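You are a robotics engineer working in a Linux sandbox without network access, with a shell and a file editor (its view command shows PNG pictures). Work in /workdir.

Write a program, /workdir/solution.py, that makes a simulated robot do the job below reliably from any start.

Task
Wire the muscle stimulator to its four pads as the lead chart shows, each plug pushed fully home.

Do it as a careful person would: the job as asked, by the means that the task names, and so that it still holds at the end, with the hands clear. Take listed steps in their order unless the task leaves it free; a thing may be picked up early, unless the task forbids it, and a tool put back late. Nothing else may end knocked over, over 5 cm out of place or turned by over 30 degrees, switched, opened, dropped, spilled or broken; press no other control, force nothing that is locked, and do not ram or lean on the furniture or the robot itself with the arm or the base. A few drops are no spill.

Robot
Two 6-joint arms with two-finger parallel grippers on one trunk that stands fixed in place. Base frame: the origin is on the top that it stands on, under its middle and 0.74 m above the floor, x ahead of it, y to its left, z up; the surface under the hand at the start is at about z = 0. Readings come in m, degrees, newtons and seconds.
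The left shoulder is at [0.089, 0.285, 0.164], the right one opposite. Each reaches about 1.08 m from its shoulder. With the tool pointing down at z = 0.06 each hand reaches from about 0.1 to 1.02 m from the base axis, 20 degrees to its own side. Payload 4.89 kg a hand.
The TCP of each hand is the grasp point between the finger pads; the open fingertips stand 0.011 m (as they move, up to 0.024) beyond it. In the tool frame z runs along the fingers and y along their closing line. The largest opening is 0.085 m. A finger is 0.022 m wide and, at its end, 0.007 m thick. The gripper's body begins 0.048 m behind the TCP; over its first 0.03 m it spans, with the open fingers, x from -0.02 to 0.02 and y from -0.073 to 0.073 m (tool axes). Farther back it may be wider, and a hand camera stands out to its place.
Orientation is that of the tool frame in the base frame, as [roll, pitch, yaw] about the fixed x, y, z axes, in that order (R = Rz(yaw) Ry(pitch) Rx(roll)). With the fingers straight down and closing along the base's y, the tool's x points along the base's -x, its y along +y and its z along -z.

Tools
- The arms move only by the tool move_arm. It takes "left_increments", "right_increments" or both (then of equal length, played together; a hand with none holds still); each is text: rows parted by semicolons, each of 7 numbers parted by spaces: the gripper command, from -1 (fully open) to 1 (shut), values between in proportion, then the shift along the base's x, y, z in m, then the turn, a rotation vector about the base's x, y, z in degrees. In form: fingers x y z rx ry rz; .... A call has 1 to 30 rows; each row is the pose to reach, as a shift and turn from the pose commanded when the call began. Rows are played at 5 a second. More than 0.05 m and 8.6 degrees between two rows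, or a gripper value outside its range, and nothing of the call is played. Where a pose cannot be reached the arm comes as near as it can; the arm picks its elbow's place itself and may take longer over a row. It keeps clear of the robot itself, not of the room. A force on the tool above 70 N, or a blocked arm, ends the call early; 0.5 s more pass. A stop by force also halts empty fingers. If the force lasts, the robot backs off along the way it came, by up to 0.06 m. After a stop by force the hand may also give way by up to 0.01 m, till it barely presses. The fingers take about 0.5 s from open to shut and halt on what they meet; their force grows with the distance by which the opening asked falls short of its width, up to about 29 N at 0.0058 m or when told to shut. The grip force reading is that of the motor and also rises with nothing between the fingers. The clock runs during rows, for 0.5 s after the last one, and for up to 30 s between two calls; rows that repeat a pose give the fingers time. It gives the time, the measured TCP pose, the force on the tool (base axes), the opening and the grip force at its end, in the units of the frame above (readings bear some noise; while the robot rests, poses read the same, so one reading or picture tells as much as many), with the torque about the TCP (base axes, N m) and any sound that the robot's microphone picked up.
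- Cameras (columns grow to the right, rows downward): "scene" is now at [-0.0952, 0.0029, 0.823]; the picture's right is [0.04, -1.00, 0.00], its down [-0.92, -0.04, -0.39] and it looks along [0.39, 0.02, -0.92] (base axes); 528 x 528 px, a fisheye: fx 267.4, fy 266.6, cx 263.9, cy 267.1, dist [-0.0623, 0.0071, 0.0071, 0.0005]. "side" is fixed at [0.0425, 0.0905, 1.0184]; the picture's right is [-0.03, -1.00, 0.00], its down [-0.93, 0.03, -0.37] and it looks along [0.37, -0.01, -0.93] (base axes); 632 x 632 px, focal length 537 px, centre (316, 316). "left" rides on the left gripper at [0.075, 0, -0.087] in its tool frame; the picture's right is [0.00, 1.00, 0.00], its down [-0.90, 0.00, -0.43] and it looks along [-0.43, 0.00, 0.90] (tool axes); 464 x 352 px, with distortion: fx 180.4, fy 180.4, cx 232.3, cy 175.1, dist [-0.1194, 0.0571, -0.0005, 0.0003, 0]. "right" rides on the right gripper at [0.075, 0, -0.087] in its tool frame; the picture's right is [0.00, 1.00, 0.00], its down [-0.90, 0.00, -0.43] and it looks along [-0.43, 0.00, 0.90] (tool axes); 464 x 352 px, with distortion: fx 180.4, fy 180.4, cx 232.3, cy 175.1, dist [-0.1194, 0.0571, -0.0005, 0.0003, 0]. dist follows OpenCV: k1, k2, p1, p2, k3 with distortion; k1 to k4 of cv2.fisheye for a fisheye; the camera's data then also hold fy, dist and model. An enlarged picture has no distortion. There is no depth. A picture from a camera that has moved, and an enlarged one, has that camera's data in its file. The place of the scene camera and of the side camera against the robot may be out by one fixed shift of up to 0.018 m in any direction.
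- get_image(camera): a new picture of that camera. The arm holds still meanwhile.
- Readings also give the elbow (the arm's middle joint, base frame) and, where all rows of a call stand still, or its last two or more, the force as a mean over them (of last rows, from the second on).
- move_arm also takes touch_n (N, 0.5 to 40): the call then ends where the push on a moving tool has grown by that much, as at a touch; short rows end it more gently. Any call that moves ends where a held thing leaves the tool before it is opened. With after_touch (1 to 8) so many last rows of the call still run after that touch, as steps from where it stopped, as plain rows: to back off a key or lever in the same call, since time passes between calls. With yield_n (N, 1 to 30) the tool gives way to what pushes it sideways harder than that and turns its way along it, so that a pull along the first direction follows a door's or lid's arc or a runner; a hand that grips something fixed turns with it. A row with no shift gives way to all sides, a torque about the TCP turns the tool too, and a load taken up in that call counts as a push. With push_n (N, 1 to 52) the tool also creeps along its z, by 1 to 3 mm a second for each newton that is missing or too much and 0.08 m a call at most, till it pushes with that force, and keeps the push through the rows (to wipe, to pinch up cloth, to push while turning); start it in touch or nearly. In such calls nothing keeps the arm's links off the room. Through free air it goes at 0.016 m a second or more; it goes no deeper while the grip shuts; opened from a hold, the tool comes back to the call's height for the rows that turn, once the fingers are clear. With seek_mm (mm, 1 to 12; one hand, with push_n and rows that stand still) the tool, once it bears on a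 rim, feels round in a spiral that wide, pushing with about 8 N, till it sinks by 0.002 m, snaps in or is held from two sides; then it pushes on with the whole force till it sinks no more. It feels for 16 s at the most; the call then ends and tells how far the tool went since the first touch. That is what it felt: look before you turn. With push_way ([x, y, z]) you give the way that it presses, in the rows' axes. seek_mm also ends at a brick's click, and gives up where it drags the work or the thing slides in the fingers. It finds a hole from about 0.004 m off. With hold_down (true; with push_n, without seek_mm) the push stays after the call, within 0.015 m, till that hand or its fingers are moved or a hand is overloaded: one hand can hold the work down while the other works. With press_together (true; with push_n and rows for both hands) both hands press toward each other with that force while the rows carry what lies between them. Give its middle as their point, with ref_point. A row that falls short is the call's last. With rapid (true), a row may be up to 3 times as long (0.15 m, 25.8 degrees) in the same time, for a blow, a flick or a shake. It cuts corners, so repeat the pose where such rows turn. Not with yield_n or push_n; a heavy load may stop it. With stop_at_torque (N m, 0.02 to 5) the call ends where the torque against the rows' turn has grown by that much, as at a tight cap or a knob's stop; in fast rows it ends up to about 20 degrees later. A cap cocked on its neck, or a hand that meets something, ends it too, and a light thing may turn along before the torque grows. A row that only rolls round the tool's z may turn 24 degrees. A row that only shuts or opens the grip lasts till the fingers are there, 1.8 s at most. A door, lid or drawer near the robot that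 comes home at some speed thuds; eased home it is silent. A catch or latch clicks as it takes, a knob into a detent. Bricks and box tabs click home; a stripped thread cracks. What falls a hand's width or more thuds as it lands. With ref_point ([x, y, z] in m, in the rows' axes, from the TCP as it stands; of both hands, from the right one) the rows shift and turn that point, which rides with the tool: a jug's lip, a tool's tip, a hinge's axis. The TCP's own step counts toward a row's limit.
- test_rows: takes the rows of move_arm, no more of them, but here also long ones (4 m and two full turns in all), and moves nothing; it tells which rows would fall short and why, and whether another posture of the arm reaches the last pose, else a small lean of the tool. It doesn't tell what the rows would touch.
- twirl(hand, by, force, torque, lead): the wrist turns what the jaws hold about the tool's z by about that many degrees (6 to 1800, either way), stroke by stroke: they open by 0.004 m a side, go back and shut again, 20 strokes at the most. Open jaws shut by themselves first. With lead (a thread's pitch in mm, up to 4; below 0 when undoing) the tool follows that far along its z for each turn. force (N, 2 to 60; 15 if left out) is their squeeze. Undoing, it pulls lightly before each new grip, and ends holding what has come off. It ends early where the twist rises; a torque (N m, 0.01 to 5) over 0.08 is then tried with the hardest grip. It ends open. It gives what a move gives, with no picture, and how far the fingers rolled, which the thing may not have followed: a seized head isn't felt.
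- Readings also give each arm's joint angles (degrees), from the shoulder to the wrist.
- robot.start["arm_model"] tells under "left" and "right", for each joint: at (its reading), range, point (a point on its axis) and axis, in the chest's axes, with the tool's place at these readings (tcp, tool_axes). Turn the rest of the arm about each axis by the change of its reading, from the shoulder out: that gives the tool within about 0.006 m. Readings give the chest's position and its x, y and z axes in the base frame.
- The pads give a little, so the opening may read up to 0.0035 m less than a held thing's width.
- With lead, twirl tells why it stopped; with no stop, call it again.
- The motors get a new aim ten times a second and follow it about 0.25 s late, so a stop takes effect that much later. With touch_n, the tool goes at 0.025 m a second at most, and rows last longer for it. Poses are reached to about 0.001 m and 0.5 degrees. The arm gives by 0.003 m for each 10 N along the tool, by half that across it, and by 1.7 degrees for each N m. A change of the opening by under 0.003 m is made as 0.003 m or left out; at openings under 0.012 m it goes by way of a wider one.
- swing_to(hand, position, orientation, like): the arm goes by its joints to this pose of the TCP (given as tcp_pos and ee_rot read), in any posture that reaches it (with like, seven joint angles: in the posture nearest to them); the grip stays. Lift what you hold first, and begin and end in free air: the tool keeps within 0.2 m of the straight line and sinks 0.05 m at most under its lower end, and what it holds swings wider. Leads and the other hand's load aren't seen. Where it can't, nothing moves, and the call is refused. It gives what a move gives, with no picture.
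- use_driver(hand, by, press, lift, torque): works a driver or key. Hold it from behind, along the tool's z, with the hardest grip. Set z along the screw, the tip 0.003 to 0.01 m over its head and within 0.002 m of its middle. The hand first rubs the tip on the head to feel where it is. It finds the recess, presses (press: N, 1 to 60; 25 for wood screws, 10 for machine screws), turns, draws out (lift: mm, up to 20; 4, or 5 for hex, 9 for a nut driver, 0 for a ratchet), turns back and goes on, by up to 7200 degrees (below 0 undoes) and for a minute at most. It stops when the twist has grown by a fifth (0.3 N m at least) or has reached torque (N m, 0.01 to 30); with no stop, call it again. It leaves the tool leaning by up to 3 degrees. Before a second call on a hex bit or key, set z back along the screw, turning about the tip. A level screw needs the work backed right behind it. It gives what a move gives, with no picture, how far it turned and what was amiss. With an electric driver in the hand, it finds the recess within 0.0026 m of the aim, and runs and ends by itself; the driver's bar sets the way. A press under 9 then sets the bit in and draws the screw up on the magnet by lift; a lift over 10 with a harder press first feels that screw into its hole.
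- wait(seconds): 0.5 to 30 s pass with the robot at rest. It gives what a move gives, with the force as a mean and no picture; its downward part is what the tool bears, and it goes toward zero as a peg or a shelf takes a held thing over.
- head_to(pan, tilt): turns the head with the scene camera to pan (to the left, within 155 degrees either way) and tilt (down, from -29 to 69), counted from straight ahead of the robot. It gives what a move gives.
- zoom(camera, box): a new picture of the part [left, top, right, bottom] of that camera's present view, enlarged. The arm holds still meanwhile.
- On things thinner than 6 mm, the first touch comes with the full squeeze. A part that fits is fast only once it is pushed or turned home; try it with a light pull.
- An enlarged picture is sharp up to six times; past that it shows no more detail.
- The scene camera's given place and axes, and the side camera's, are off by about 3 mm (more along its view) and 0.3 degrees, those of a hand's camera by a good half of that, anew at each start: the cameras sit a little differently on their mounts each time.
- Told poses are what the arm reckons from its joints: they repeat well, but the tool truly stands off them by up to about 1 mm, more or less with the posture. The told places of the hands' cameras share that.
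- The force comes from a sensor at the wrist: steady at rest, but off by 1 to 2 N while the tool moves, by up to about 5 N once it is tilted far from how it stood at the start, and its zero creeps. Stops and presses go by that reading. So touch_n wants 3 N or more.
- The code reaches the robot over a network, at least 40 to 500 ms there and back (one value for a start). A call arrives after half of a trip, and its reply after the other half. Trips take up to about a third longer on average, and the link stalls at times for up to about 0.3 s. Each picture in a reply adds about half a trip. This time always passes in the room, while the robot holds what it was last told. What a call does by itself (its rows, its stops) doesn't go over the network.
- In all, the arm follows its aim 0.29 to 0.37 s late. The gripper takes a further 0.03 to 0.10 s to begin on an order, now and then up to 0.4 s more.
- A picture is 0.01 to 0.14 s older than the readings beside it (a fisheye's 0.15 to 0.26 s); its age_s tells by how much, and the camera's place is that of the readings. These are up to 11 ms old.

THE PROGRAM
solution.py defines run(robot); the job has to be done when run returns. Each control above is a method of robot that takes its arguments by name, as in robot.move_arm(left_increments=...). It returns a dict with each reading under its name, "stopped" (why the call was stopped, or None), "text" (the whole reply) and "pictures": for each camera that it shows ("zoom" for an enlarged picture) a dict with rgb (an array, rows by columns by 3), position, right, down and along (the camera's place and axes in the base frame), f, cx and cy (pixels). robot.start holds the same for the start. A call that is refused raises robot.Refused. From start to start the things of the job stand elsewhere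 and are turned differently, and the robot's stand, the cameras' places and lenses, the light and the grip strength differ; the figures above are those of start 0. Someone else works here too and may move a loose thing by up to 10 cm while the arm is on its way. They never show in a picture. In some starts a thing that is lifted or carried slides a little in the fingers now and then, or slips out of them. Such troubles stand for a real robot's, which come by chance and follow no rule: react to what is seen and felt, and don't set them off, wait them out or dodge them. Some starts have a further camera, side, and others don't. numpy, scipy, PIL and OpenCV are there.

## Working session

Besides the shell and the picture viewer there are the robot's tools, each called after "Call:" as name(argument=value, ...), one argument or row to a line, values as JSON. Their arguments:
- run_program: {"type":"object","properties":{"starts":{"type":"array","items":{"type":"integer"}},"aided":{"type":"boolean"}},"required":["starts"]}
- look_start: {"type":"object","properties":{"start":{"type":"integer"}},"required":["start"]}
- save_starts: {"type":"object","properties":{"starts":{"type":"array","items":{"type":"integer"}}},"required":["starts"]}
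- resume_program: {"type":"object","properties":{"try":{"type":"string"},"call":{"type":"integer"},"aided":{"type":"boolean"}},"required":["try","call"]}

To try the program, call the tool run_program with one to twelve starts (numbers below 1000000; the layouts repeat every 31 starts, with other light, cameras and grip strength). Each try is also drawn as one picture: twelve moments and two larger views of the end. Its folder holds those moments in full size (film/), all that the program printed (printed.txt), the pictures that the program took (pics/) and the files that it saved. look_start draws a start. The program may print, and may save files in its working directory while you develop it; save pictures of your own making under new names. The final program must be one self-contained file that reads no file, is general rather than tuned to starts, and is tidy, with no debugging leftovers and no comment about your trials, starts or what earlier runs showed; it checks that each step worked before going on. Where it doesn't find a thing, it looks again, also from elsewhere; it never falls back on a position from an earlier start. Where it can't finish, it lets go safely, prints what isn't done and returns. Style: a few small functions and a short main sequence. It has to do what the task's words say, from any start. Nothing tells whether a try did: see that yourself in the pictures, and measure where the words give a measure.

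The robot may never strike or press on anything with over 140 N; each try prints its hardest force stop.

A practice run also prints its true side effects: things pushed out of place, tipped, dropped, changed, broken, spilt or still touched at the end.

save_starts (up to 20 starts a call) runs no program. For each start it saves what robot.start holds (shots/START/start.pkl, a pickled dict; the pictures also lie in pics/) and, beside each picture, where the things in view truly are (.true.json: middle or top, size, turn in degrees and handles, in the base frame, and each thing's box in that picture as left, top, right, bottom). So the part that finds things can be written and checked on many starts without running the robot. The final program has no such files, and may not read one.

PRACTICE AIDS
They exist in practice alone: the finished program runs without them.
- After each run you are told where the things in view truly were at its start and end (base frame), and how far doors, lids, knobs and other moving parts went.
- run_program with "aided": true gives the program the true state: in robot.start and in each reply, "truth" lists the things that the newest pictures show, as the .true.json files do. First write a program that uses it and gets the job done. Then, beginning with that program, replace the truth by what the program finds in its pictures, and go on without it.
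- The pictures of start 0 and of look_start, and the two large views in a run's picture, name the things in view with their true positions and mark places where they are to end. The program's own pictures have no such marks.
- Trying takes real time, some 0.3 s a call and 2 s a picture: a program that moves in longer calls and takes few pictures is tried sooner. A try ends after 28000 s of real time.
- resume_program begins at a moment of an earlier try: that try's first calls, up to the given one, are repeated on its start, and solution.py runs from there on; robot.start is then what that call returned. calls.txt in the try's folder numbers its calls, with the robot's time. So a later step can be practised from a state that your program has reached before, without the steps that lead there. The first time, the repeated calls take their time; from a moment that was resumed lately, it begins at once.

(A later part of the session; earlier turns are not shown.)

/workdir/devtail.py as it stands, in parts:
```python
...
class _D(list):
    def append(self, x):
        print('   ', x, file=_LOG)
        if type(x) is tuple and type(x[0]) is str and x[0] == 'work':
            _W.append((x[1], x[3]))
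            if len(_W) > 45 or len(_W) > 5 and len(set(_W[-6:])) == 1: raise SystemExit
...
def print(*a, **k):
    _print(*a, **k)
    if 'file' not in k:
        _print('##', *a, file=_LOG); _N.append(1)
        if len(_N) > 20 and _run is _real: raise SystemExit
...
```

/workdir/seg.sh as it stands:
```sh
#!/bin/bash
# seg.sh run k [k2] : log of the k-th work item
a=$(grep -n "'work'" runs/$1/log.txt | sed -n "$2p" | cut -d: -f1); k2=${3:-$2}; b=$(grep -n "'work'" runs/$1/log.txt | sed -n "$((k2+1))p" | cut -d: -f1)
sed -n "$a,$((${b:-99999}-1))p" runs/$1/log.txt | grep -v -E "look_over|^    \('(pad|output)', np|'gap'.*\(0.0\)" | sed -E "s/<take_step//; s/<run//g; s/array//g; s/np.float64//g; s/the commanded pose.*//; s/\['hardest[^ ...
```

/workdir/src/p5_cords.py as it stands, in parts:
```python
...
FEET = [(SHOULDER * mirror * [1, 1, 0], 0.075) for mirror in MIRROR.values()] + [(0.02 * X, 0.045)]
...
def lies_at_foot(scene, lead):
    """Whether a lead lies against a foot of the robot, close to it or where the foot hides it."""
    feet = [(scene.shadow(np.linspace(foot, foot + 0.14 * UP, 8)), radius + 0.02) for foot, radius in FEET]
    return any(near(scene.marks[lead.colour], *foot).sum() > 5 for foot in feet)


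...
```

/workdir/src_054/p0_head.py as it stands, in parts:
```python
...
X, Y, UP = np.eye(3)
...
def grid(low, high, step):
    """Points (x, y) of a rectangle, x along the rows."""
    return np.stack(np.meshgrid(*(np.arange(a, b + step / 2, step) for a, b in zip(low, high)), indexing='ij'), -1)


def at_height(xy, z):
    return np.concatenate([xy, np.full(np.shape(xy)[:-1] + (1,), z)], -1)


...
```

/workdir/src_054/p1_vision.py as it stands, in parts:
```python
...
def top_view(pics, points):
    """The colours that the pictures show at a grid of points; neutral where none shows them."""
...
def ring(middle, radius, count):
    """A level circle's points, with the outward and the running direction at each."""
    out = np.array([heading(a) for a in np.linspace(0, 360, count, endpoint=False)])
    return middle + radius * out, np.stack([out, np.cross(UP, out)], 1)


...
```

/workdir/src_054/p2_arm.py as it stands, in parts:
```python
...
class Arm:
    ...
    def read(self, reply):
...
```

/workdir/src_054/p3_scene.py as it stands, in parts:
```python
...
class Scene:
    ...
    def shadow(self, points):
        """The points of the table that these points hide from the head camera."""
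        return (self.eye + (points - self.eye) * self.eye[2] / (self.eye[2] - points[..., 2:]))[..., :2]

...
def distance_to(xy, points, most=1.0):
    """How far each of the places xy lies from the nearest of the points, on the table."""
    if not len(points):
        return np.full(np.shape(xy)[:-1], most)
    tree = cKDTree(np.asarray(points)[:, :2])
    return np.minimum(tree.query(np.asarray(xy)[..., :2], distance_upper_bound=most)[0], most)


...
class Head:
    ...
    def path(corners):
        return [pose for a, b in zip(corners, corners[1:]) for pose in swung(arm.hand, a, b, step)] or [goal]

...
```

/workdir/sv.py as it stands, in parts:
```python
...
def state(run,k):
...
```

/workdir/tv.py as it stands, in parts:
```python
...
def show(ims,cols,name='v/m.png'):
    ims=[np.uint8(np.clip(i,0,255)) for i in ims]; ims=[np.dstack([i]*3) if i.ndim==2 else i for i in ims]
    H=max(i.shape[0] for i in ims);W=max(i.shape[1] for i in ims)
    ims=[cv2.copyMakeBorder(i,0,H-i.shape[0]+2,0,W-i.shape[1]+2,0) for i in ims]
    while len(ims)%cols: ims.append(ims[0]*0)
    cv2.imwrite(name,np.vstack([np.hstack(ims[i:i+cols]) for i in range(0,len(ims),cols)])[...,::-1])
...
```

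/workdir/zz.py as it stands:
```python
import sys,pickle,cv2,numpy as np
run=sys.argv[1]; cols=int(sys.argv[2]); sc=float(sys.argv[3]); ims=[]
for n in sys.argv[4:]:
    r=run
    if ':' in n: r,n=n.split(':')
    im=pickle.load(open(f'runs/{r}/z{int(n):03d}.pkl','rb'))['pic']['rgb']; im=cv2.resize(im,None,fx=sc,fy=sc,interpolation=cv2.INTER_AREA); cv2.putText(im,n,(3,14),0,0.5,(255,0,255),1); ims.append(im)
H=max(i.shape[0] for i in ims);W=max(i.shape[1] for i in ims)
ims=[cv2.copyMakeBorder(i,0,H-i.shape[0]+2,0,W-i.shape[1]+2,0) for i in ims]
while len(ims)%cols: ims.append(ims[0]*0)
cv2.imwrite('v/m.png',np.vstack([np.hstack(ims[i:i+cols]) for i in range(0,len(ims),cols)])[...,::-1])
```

View /workdir/v/m.png

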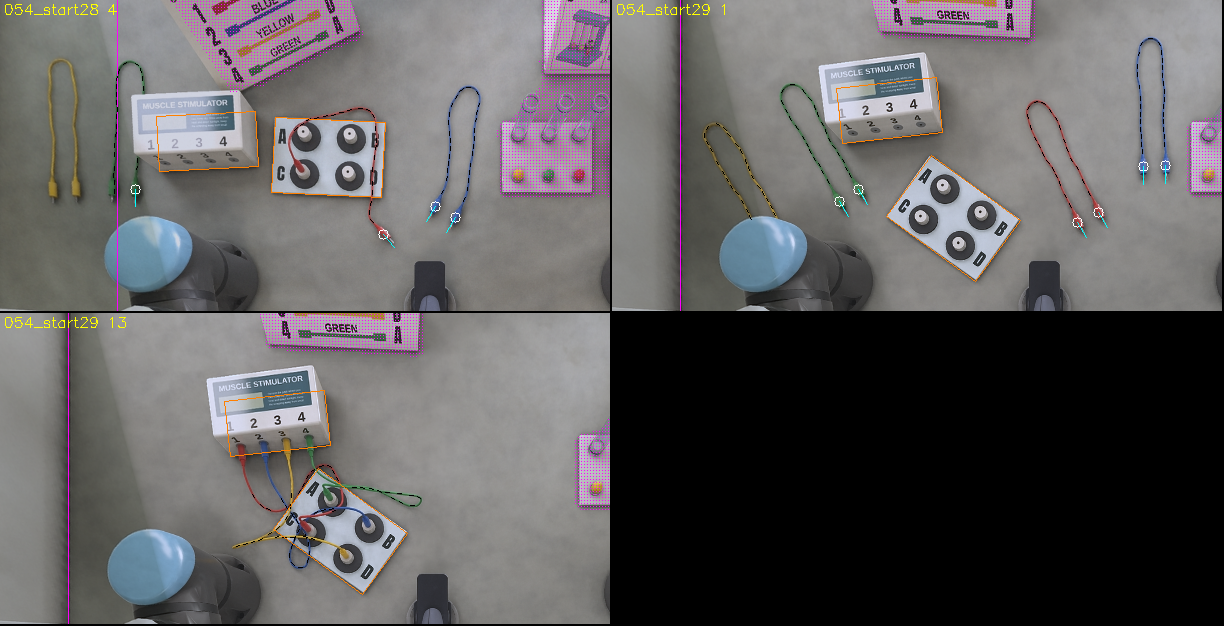

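```bash
cd /workdir; ls runs/054_start29/film | tail -4; cat > q.py <<'EOF'
from sv import *
ims=[]
for run,k in (('054_start29',13),('054_start206',16)):
    sc,pics=state(run,k)
    xy=grid((0.0,0.05),(0.45,0.62),0.0009)
    v=top_view(pics,at_height(xy,0.004)); im=np.uint8(np.clip(np.exp(v)*170,0,255))[::-1,::-1].copy()
    for foot,r in FEET:
        for z in (0,0.07,0.14):
            for p in sc.shadow(ring(foot+z*UP,r,40)[0]):
                cv2.circle(im,(int((0.62-p[1])/0.0009),int((0.45-p[0])/0.0009)),1,(255,0,255),-1)
    ims.append(im)
    print(run,[(l.colour,lies_at_foot(sc,l)) for l in sc.leads])
    for l in sc.leads:
        print(l.colour,[round(float(np.sort(distance_to(sc.marks[l.colour],sc.shadow(np.linspace(foot, foot + 0.14 * UP, 8))))[5]-r),3) for foot,r in FEET])
show(ims,2)
EOF
python q.py; W=200 ./seg.sh 054_start206 15 | tail -42 | cut -c1-190
```

```text
08_387s.png
09_560s.png
10_708s.png
11_872s.png
054_start29 [('red', False), ('blue', False), ('yellow', False), ('green', False)]
red [0.561, 0.117, 0.219]
blue [0.484, 0.079, 0.15]
yellow [0.515, 0.021, 0.143]
green [0.401, 0.212, 0.148]
054_start206 [('red', False), ('blue', False), ('yellow', False), ('green', False)]
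red [0.622, 0.069, 0.269]
blue [0.557, 0.072, 0.259]
yellow [0.532, 0.072, 0.199]
green [0.548, 0.077, 0.175]
 ('pushed', 8.5, ([-5.4521, 0.0621, 3.0921]))
492 t1100 grip<push_home<plug_in l [0.248 0.428 0.0538] [-175, 13, -4] F [-0.5, -0.2, 0.4] w 0.0168 0.0 oF [7.6, 0.8, 41.1] 
493 t1101 grip<push_home<plug_in l [0.248 0.428 0.0537] [-175, 13, -4] F [-0.4, -0.4, 0.3] w 0.0117 25.2 oF [7.4, 0.4, 40.7] 
494 t1104 bear_down<push_home<plug_in r [0.3315 0.3411 0.0963] [-141, 47, -73] F [7.8, 0.7, 41.1] w 0.0 19.8 
495 t1105 bear_down<push_home<plug_in r [0.3314 0.3411 0.0964] [-141, 47, -73] F [9.6, -2.4, 41.1] w 0.0 20.5 
496 t1108 push<push_home<plug_in l [0.2512 0.4282 0.0518] [-175, 14, -4] F [-2.3, -0.1, -0.2] w 0.0117 25.3 oF [9.4, -1.7, 41.1] row 9 (left hand): TOUCH; the c
 ('pushed', 10.7, ([-3.3172, -0.1054, 5.8888]))
497 t1109 grip<push_home<plug_in l [0.2507 0.4269 0.0535] [-175, 13, -4] F [-0.4, -0.7, -0.1] w 0.0177 0.0 oF [9.3, -1.8, 41.1] 
498 t1111 grip<push_home<plug_in l [0.2509 0.4271 0.0538] [-175, 13, -4] F [-0.6, -0.6, -0.1] w 0.012 22.7 oF [9.4, -1.8, 41.3] 
499 t1113 bear_down<push_home<plug_in r [0.3312 0.3412 0.0964] [-141, 47, -73] F [9.8, -1.7, 39.3] w 0.0 20.3 
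500 t1116 push<push_home<plug_in l [0.2552 0.4268 0.0494] [-175, 14, -4] F [-25.5, 4.0, -0.6] w 0.0117 23.1 oF [9.5, -1.8, 39.6] 
501 t1117 push<push_home<plug_in l [0.2547 0.4261 0.0505] [-175, 14, -4] F [-1.5, -0.7, -0.4] w 0.0117 23.2 oF [9.6, -1.8, 39.0] 
 ('pushed', 14.3, ([0.3406, 1.9604, 7.0602]))
502 t1119 ease_off<push_home<plug_in r [0.3265 0.3415 0.1029] [-144, 45, -75] F [-0.8, -0.2, 1.6] w 0.0 20.2 
503 t1120 ease_off<push_home<plug_in r [0.3024 0.2985 0.137 ] [-144, 45, -75] F [-0.7, 0.2, 2.2] w 0.0 20.6 
504 t1126 rise<retire<push_home r [0.3022 0.2988 0.2609] [-144, 45, -75] F [-0.9, 0.0, 1.7] w 0.0 20.3 
505 t1131 travel<retire<push_home r [0.1661 0.1388 0.5524] [-174, 24, -101] F [0.4, 0.2, 0.9] w 0.0 19.8 
506 t1135 travel<retire<push_home r [-0.0397 -0.2138 0.6716] [180, 0, -100] F [0.4, 0.2, 0.2] w 0.0 19.7 
507 t1136 grip<release<leave_output l [0.2546 0.4262 0.0501] [-175, 14, -4] F [-0.2, -1.0, -0.5] w 0.0255 0.0 
508 t1139 leave_output<plug_in l [0.2367 0.4276 0.1192] [-175, 12, -5] F [-0.1, -0.8, -0.6] w 0.0255 0.0 
509 t1140 grip<release<let_go r [-0.0397 -0.2138 0.6717] [180, 0, -100] F [0.4, 0.8, 0.5] w 0.0261 0.0 
510 t1142 let_go<withdraw r [-0.04 -0.2136 0.7348] [180, 0, -100] F [0.2, 0.1, 0.3] w 0.0261 0.1 
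511 t1144 travel<retire<withdraw r [-0.0391 -0.2135 0.6715] [180, 0, -100] F [0.0, 0.1, 1.2] w 0.0261 0.0 
512 t1150 rise<retire<withdraw l [0.2365 0.4275 0.26 ] [-175, 12, -5] F [-0.2, -0.7, -0.7] w 0.0255 0.0 
513 t1155 travel<retire<withdraw l [0.1984 0.2436 0.495 ] [175, 4, -129] F [-0.6, 0.1, 0.5] w 0.0255 0.1 
514 t1160 travel<retire<withdraw l [-0.0395 0.2136 0.6719] [180, 0, 100] F [-0.1, 0.4, -0.1] w 0.0255 0.0 
518 z126 look<check_seats<survey scene real 1292
 ('flat', (0.99), ([ 0.3369, 0.4401, 0.0026, -5.3586, -0.1987, -0.1713]))
 ('seat', 'yellow', 0.05, 3.0, 0.02)
## yellow lead: there is no room to move it
## no lead can be worked on
## yellow lead: there is no room to move it
## no lead can be worked on
## yellow lead: there is no room to move it
## no lead can be worked on
## yellow lead: there is no room to move it
## no lead can be worked on
## yellow lead: there is no room to move it
## no lead can be worked on
## yellow lead: there is no room to move it
## no lead can be worked on
## Not done: the yellow lead into output 3
```

View /workdir/v/m.png

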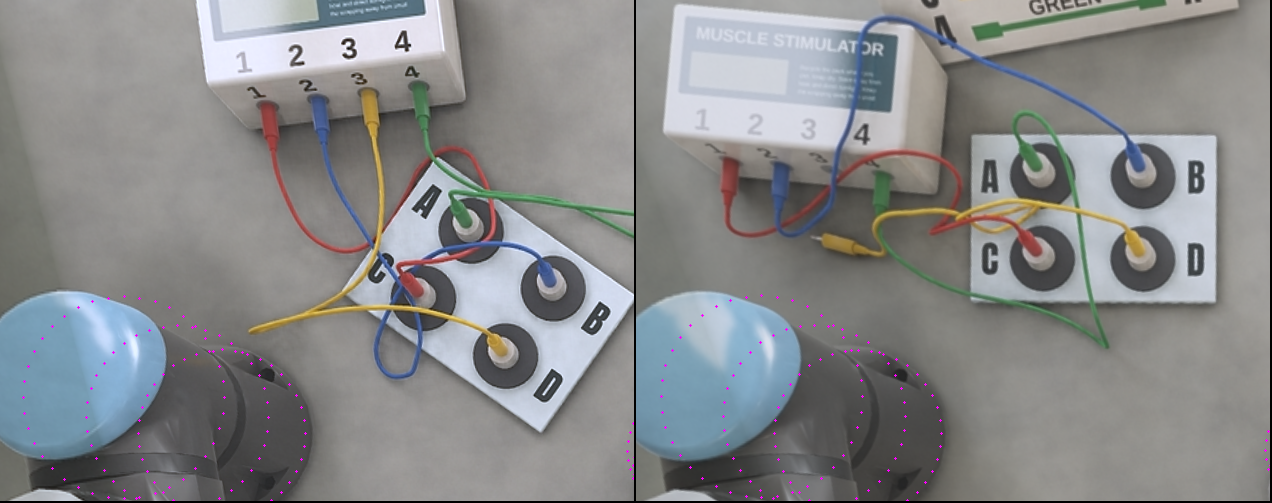

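```bash
cd /workdir; ls runs/054_start29/ | grep -v pkl; ls runs/054_start29/film runs/054_start29/pics | tail -22; tail -12 runs/054_start29/log.txt | cut -c1-170; W=200 ./seg.sh 054_start206 15 | head -62 | cut -c1-170
```

```text
calls.txt
film
film.png
log.txt
pics
printed.txt
solution.py
429_zoom.json
429_zoom.png
430_zoom.json
430_zoom.png
433_zoom.json
433_zoom.png
436_zoom.json
436_zoom.png
439_zoom.json
439_zoom.png
442_zoom.json
442_zoom.png
444_zoom.json
444_zoom.png
445_zoom.json
445_zoom.png
469_zoom.json
469_zoom.png
470_zoom.json
470_zoom.png
471_zoom.json
471_zoom.png
416 t854 grip<release<leave_output r [0.3273 0.2765 0.0562] [-180, -6, 7] F [0.1, -1.0, -0.4] w 0.0256 0.1   
417 t857 leave_output<plug_in<take_step r [0.2885 0.2719 0.1431] [-180, -7, 7] F [0.4, -0.7, -0.3] w 0.0256 0.0   
418 t858 grip<release<let_go l [-0.0394  0.2137  0.672 ] [-180, 0, 100] F [0.6, -1.1, 0.2] w 0.026 0.0   
419 t859 let_go<withdraw<take_step l [-0.0398  0.2137  0.7349] [180, 0, 100] F [-0.4, 0.0, 0.3] w 0.026 0.1   
420 t865 rise<retire<withdraw r [0.2892 0.2716 0.2603] [-180, -7, 7] F [0.2, -0.9, -0.5] w 0.0256 0.0   
421 t870 travel<retire<withdraw r [-0.0396 -0.2136  0.6719] [180, 0, -100] F [0.4, -0.1, -0.1] w 0.0256 0.1   
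422 t871 travel<retire<withdraw l [-0.0392  0.2141  0.6719] [-180, 0, 100] F [-0.2, -1.2, 0.6] w 0.026 0.1   
423 z109 look<look_over<survey scene real 970
424 z110 look<look_over<survey scene real 971
425 z111 look<look_over<survey scene real 972
    ('pad', np.float32(0.73))
    ('output', np.float32(0.61))
 ('work', 'yellow', ['output'], 'plug_in', ([ 0.276, -0.002, 0. , 260. ]), ('output', 'left', -12))
437 t1002 travel<pick_plug<plug_in l [ 0.2448 -0.0488 0.2156] [176, 9, -127] F [-0.4, -0.1, 1.0] w 0.0255 0.0 
438 t1004 travel<pick_plug<plug_in l [ 0.2746 -0.0129 0.1138] [180, 12, -100] F [-0.6, -0.3, 1.2] w 0.0255 0.2 
439 z115 look<sight<pick_plug left real 1032
440 t1006 come_down<pick_plug<plug_in l [0.2746 0.0036 0.0478] [-180, 12, -100] F [-0.3, -0.8, 1.4] w 0.0255 0.1 
441 t1008 come_down<pick_plug<plug_in l [0.2751 0.0059 0.0257] [-180, 12, -100] F [-0.3, -0.7, 1.3] w 0.0255 0.0 
442 z116 look<pick_plug<plug_in left real 1034
 ('plug', 0.98, ([-1.2726, 0.6248, -1.646 , -0.0993, 0.7101, 0.0099]))
443 t1010 pick_plug<plug_in l [0.275 0.0068 0.0258] [-180, 12, -100] F [-0.5, -0.8, 1.2] w 0.0255 0.0 
 ('hold', ([ 0.0119, -0. , 0.0194]), ([ 0.9782, 0. , -0.2076]))
444 t1011 grip<take<pick_plug l [0.2749 0.0069 0.0258] [-180, 12, -100] F [-0.2, -0.7, 1.2] w 0.0117 24.6 
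445 t1013 pick_plug<plug_in l [0.2758 0.0069 0.1056] [-180, 12, -100] F [-0.7, -0.8, 0.6] w 0.0117 25.2 
446 z117 look<check_hold<pick_plug left real 1038
 ('plug', 0.79, ([-0.0596, 1.0618, -0.063 , 0.0017, 0.0656, 0.0211]))
 ('aside', -1.06, -1.06, -0.1)
447 t1018 travel<carry<plug_in l [0.2799 0.0746 0.2508] [178, -11, 128] F [0.0, -0.9, 0.4] w 0.012 25.0 
448 t1023 travel<carry<plug_in l [0.2174 0.1631 0.3799] [-175, 12, -5] F [0.0, -1.0, -0.6] w 0.012 25.0 
449 t1028 travel<carry<plug_in l [0.2812 0.2536 0.3137] [-175, -10, 127] F [-0.2, -1.1, 0.1] w 0.0117 25.1 
450 t1033 travel<carry<plug_in l [0.2988 0.353 0.2458] [169, 4, -100] F [-0.2, -1.1, -0.5] w 0.0117 24.5 
451 t1037 travel<carry<plug_in l [0.2844 0.4162 0.1973] [-175, 12, -5] F [-0.3, -1.2, -0.1] w 0.0117 24.7 
452 z118 look<carry<plug_in left real 1075
 ('flat', (0.99), ([ 0.3275, 0.4435, -0.0005, -5.7142, -0.2003, -0.0009]))
453 t1039 take_aim<plug_in l [0.26 0.4254 0.1245] [-175, 12, -5] F [0.1, -0.9, 0.0] w 0.0117 25.1 
454 z119 look<take_aim<plug_in left real 1079
 ('flat', (0.99), ([ 0.3278, 0.4436, -0.0003, -5.7288, -0.2971, -0.1233]))
455 z120 look<check_hold<plug_in left real 1079
 ('plug', 0.59, ([-2.5336, -2.3201, 0.0931, -0.0164, 0.0159, 0.2265]))
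 ('aside', 1.26, 1.21, -2.5)
456 t1042 approach<plug_in l [0.2313 0.4304 0.0572] [-175, 12, -5] F [-0.4, -0.6, 0.4] w 0.0117 24.7 
457 t1044 find_hole<plug_in l [0.2338 0.4301 0.0568] [-175, 12, -5] F [-7.3, 0.1, 1.3] w 0.0117 25.1 
458 t1045 find_hole<plug_in l [0.2341 0.43 0.0566] [-175, 12, -5] F [-0.9, -0.3, -0.3] w 0.0117 23.9 row 4 (left hand): TOUCH; the c
 ('peck', (0, 0), -3.8, (([0.0093, 0.0012, 0.02 ]), ([ 0.9782, 0. , -0.2076])))
459 t1046 find_hole<plug_in l [0.233 0.4312 0.0579] [-175, 12, -5] F [-0.4, -0.9, -0.2] w 0.0117 25.1 
460 t1047 find_hole<plug_in l [0.2346 0.4303 0.0558] [-175, 12, -5] F [-4.2, -0.9, 0.4] w 0.0117 24.6 
461 t1049 find_hole<plug_in l [0.2347 0.4302 0.0556] [-175, 12, -5] F [-1.9, -0.4, -0.4] w 0.0117 24.8 row 4 (left hand): TOUCH; the c
 ('peck', (0, 1.6), -3.1, (([0.0093, 0.0012, 0.02 ]), ([ 0.9782, 0. , -0.2076])))
462 t1050 find_hole<plug_in l [0.2334 0.431 0.0556] [-174, 12, -4] F [-0.8, -0.8, 0.0] w 0.0117 25.0 
463 t1051 find_hole<plug_in l [0.2349 0.4302 0.0586] [-174, 12, -4] F [-3.9, 0.7, -0.5] w 0.0117 25.1 
464 t1053 find_hole<plug_in l [0.2349 0.4302 0.0585] [-174, 12, -4] F [-1.6, -0.4, -0.5] w 0.0117 25.2 row 4 (left hand): TOUCH; the c
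 ('peck', (0, -1.6), -3.1, (([0.0093, 0.0012, 0.02 ]), ([ 0.9782, 0. , -0.2076])))
465 t1054 find_hole<plug_in l [0.2334 0.4305 0.0595] [-175, 12, -5] F [0.0, -0.3, -0.4] w 0.0117 24.0 
466 t1055 find_hole<plug_in l [0.2345 0.4288 0.0574] [-175, 12, -5] F [-3.4, 0.8, 0.7] w 0.0117 24.8 
467 t1056 find_hole<plug_in l [0.2346 0.4288 0.0569] [-175, 12, -5] F [-1.7, -0.2, -0.4] w 0.0117 25.4 row 4 (left hand): TOUCH; the c
 ('peck', (1.5, 0), -3.0, (([0.0093, 0.0012, 0.02 ]), ([ 0.9782, 0. , -0.2076])))
468 t1058 find_hole<plug_in l [0.2327 0.429 0.0581] [-175, 12, -5] F [-0.3, -0.5, -0.2] w 0.0117 25.2 
469 t1059 find_hole<plug_in l [0.235 0.4315 0.0581] [-175, 12, -5] F [-3.1, -1.7, -0.2] w 0.0117 25.1 
470 t1060 find_hole<plug_in l [0.235 0.4316 0.058 ] [-175, 12, -5] F [-1.7, -0.5, -0.6] w 0.0117 25.0 row 4 (left hand): TOUCH; the c
 ('peck', (-1.5, 0), -3.0, (([0.0093, 0.0012, 0.02 ]), ([ 0.9782, 0. , -0.2076])))
471 t1061 find_hole<plug_in l [0.2331 0.4327 0.0568] [-175, 12, -5] F [-0.2, -0.9, 0.0] w 0.0117 24.4 
472 t1062 find_hole<plug_in l [0.2349 0.4307 0.0537] [-175, 12, -5] F [-2.1, -0.2, 0.8] w 0.0117 24.9 
473 t1064 find_hole<plug_in l [0.2349 0.4307 0.0536] [-175, 12, -5] F [-2.0, -0.4, 0.0] w 0.0117 25.0 row 3 (left hand): TOUCH; the c
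 ('peck', (0, 3.2), -3.0, (([0.0093, 0.0012, 0.02 ]), ([ 0.9782, 0. , -0.2076])))
474 t1065 find_hole<plug_in l [0.2329 0.4304 0.0539] [-174, 12, -4] F [-0.4, -0.6, 0.5] w 0.0117 24.6 
475 t1066 find_hole<plug_in l [0.2349 0.4297 0.0599] [-174, 12, -4] F [-2.8, 0.0, -0.9] w 0.0117 24.7 
476 t1068 find_hole<plug_in l [0.235 0.4297 0.06 ] [-174, 12, -5] F [-2.2, -0.2, -0.4] w 0.0117 24.8 row 4 (left hand): TOUCH; the c
 ('peck', (0, -3.2), -3.0, (([0.0093, 0.0012, 0.02 ]), ([ 0.9782, 0. , -0.2076])))
477 t1069 find_hole<plug_in l [0.233 0.4307 0.0611] [-175, 12, -5] F [-0.4, -0.8, 0.0] w 0.0117 24.6 
478 t1071 plug_in l [0.2323 0.4308 0.1035] [-175, 12, -5] F [-0.2, -0.8, -0.4] w 0.0117 25.1 
479 t1072 take_aim<plug_in l [0.263 0.428 0.1255] [-175, 12, -5] F [-0.3, -0.4, -0.5] w 0.0117 24.2 
480 z121 look<take_aim<plug_in left real 1146
 ('flat', (0.99), ([ 0.3287, 0.4435, -0.0004, -5.4858, -0.3113, -0.0949]))
481 z122 look<check_hold<plug_in left real 1146
```

View /workdir/runs/054_start29/film.png

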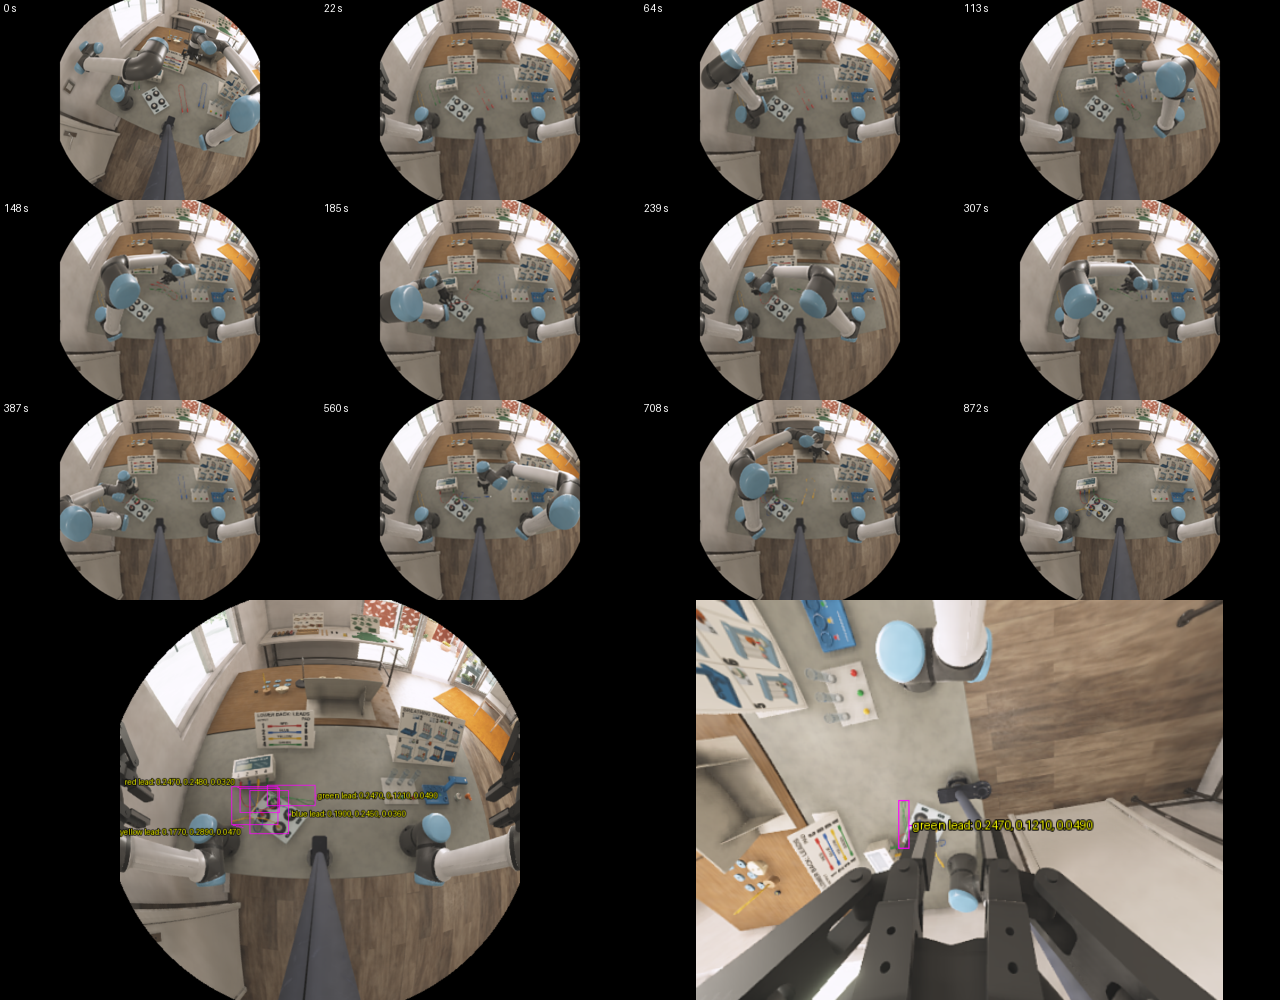

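```bash
cd /workdir; cat > q.py <<'EOF'
from sv import *
import glob,os
for r in sorted(glob.glob('runs/04[2-9]*')+glob.glob('runs/05[0-4]*')):
    run=r[5:]
    if not os.path.exists(r+'/log.txt'): continue
    n=open(r+'/log.txt').read().count("'work'")
    if not n: continue
    try: sc,pics=state(run,n+1)
    except Exception as e: print(run,'x',repr(e)[:40]); continue
    out=[]
    for l in sc.leads:
        m=sc.marks[l.colour]
        if len(m)<6: continue
        for i,(foot,rad) in enumerate(FEET):
            d=distance_to(m,sc.shadow(np.linspace(foot, foot + 0.14 * UP, 8))); k=np.argsort(d)[5]
            if d[k]-rad<0.06: out.append((l.colour,i,round(float(d[k]-rad),3),m[k].round(3).tolist()))
    print(run,out,flush=True)
EOF
python q.py 2>&1 | cut -c1-220
```

```text
042_start13 []
042_start15 []
042_start16 []
042_start18 []
042_start45 [('red', 1, 0.026, [0.192, 0.498])]
042_start51 [('red', 1, 0.007, [0.174, 0.493]), ('blue', 1, 0.048, [0.196, 0.435])]
045_start13 []
045_start36 [('red', 1, 0.031, [0.11, 0.327])]
045_start37 [('blue', 1, 0.049, [0.214, 0.508]), ('yellow', 1, 0.06, [0.224, 0.487]), ('green', 1, 0.042, [0.2, 0.465])]
045_start44 []
045_start50 []
045_start82 [('red', 1, 0.035, [0.201, 0.489]), ('yellow', 1, 0.05, [0.128, 0.315])]
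046_start113 [('red', 1, 0.038, [0.204, 0.487]), ('blue', 1, 0.048, [0.202, 0.45]), ('yellow', 1, 0.047, [0.17, 0.366])]
046_start32 []
046_start35 [('red', 1, -0.007, [0.148, 0.463])]
046_start40 [('green', 2, 0.057, [0.146, -0.014])]
046_start41 [('yellow', 2, 0.052, [0.105, 0.075])]
046_start76 []
047_start107 []
047_start144 [('blue', 1, 0.048, [0.214, 0.49])]
048_start21 [('red', 1, 0.007, [0.174, 0.496])]
048_start22 []
048_start23 [('yellow', 1, -0.049, [0.064, 0.394]), ('green', 1, 0.024, [0.156, 0.394])]
048_start24 [('red', 1, 0.045, [0.21, 0.487]), ('blue', 1, 0.047, [0.188, 0.415])]
048_start25 [('green', 1, 0.032, [0.198, 0.502])]
048_start26 []
049_start23 [('green', 1, 0.024, [0.158, 0.399])]
050_start23 [('green', 1, 0.032, [0.146, 0.357])]
051_start23 [('green', 1, 0.033, [0.164, 0.388])]
052_start138 [('green', 1, 0.022, [0.188, 0.526])]
052_start175 [('red', 1, 0.057, [0.224, 0.504]), ('green', 1, 0.037, [0.195, 0.465])]
052_start47 []
052_start67 [('red', 1, 0.032, [0.119, 0.331])]
052_start68 []
052_start81 []
054_start169 [('red', 1, 0.031, [0.194, 0.481])]
054_start206 []
054_start27 [('red', 1, 0.05, [0.218, 0.489])]
054_start28 []
054_start29 [('yellow', 1, 0.021, [0.152, 0.391])]
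054_start30 []
```

```bash
cd /workdir; cat > q.py <<'EOF'
import cv2,numpy as np
a=cv2.imread('runs/054_start29/film/11_872s.png'); print(a.shape)
f=cv2.imread('runs/054_start29/film.png')
s=a.shape[0]/528
A=cv2.resize(a[int(210*s):int(340*s),int(90*s):int(260*s)],(850,650),interpolation=cv2.INTER_CUBIC)
B=cv2.resize(f[820:950,870:1000],(650,650),interpolation=cv2.INTER_CUBIC)
cv2.imwrite('v/m.png',np.hstack([A,B]))
EOF
python q.py; tail -3 runs/054_start29/calls.txt; cat runs/054_start29/printed.txt
```

```text
(400, 640, 3)
423 871.5 s zoom
424 871.8 s zoom
425 872.0 s zoom
```

View /workdir/v/m.png

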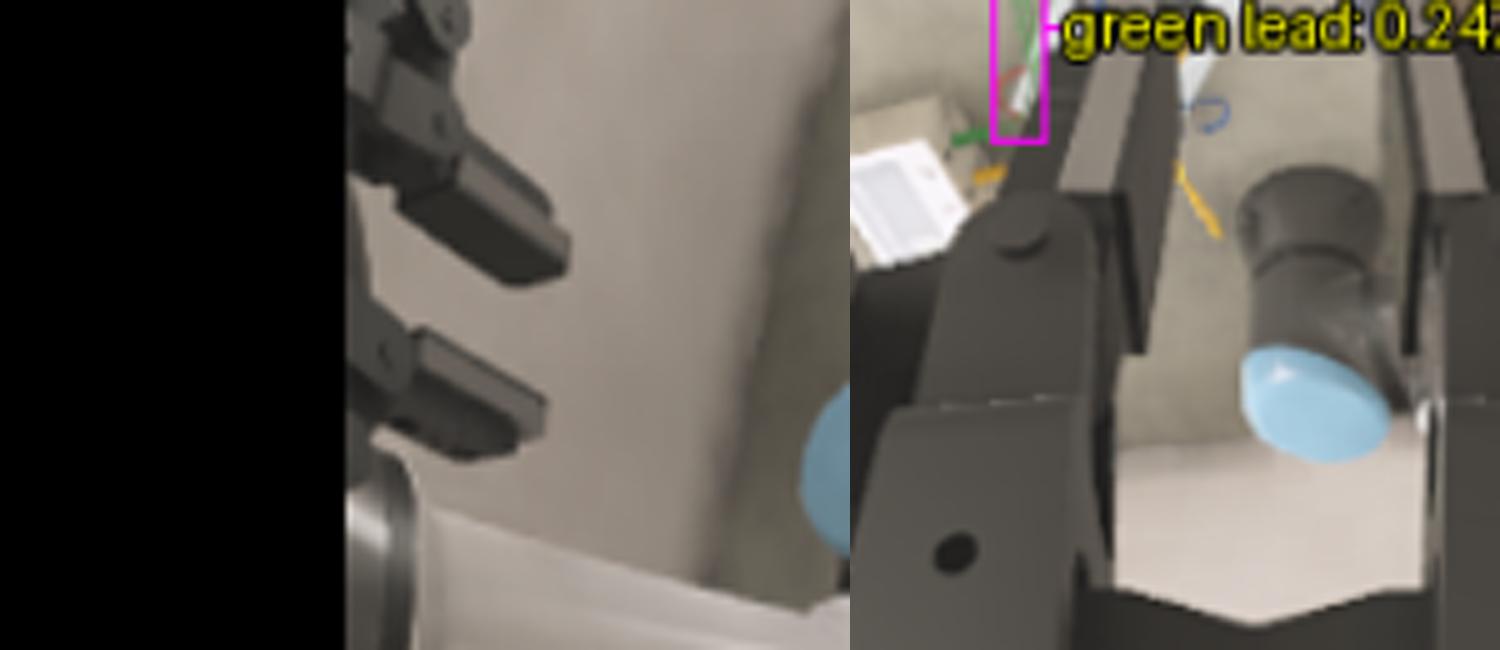

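```bash
cd /workdir; python zz.py 054_start206 3 0.95 112 118 119 120 121 126; W=200 ./seg.sh 054_start206 15 | sed -n 62,78p | cut -c1-170
```

```text
481 z122 look<check_hold<plug_in left real 1146
 ('plug', 0.55, ([-1.1132, 0.4261, 0.0827, -0.0162, 0.0492, 0.3178]))
 ('aside', 0.78, 0.68, -1.1)
482 t1075 approach<plug_in l [0.2339 0.4297 0.0571] [-175, 12, -5] F [-0.3, -0.4, 0.3] w 0.0117 24.9 
483 t1076 find_hole<plug_in l [0.2351 0.4295 0.057 ] [-175, 12, -4] F [-9.0, -1.2, 1.9] w 0.0117 24.6 
484 t1079 find_hole<plug_in l [0.2436 0.4279 0.0565] [-175, 12, -4] F [-12.3, -0.9, 0.3] w 0.0117 24.6 
 ('peck', (0, 0), 3.7, (([0.0082, 0.0007, 0.0202]), ([ 0.9782, 0. , -0.2076])))
485 t1085 travel<brace<push_home r [0.2987 0.2467 0.2184] [-171, 18, -95] F [0.1, -0.2, 1.2] w 0.0 19.9 oF [-11.7, -0.9, 0.2] 
486 t1088 travel<brace<push_home r [0.3098 0.2995 0.142 ] [-144, 45, -75] F [-1.0, 0.0, 2.8] w 0.0 19.9 oF [-11.8, -0.5, 0.4] 
487 t1089 brace<push_home<plug_in r [0.3344 0.3421 0.1071] [-144, 45, -75] F [-1.7, -0.3, 2.6] w 0.0 19.7 oF [-11.3, -1.1, 0.3] 
488 t1092 bear_down<push_home<plug_in r [0.3336 0.3415 0.0966] [-142, 47, -73] F [-4.9, -4.1, 39.6] w 0.0 20.0 oF [-10.7, -0.7, -1.2] 
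489 t1093 bear_down<push_home<plug_in r [0.3333 0.3415 0.0965] [-141, 47, -73] F [7.1, -2.6, 39.6] w 0.0 20.1 oF [-10.9, -0.5, -0.7] 
490 t1095 bear_down<push_home<plug_in r [0.3332 0.3414 0.0965] [-141, 47, -73] F [10.1, 1.0, 39.6] w 0.0 20.1 oF [-10.7, -0.3, -0.7] 
491 t1098 push<push_home<plug_in l [0.2487 0.4282 0.0543] [-175, 13, -4] F [-0.7, -0.1, 0.1] w 0.012 24.8 oF [7.3, 0.5, 41.0] row 9 (left hand): TOUCH; the c
 ('pushed', 8.5, ([-5.4521, 0.0621, 3.0921]))
492 t1100 grip<push_home<plug_in l [0.248 0.428 0.0538] [-175, 13, -4] F [-0.5, -0.2, 0.4] w 0.0168 0.0 oF [7.6, 0.8, 41.1] 
493 t1101 grip<push_home<plug_in l [0.248 0.428 0.0537] [-175, 13, -4] F [-0.4, -0.4, 0.3] w 0.0117 25.2 oF [7.4, 0.4, 40.7] 
```

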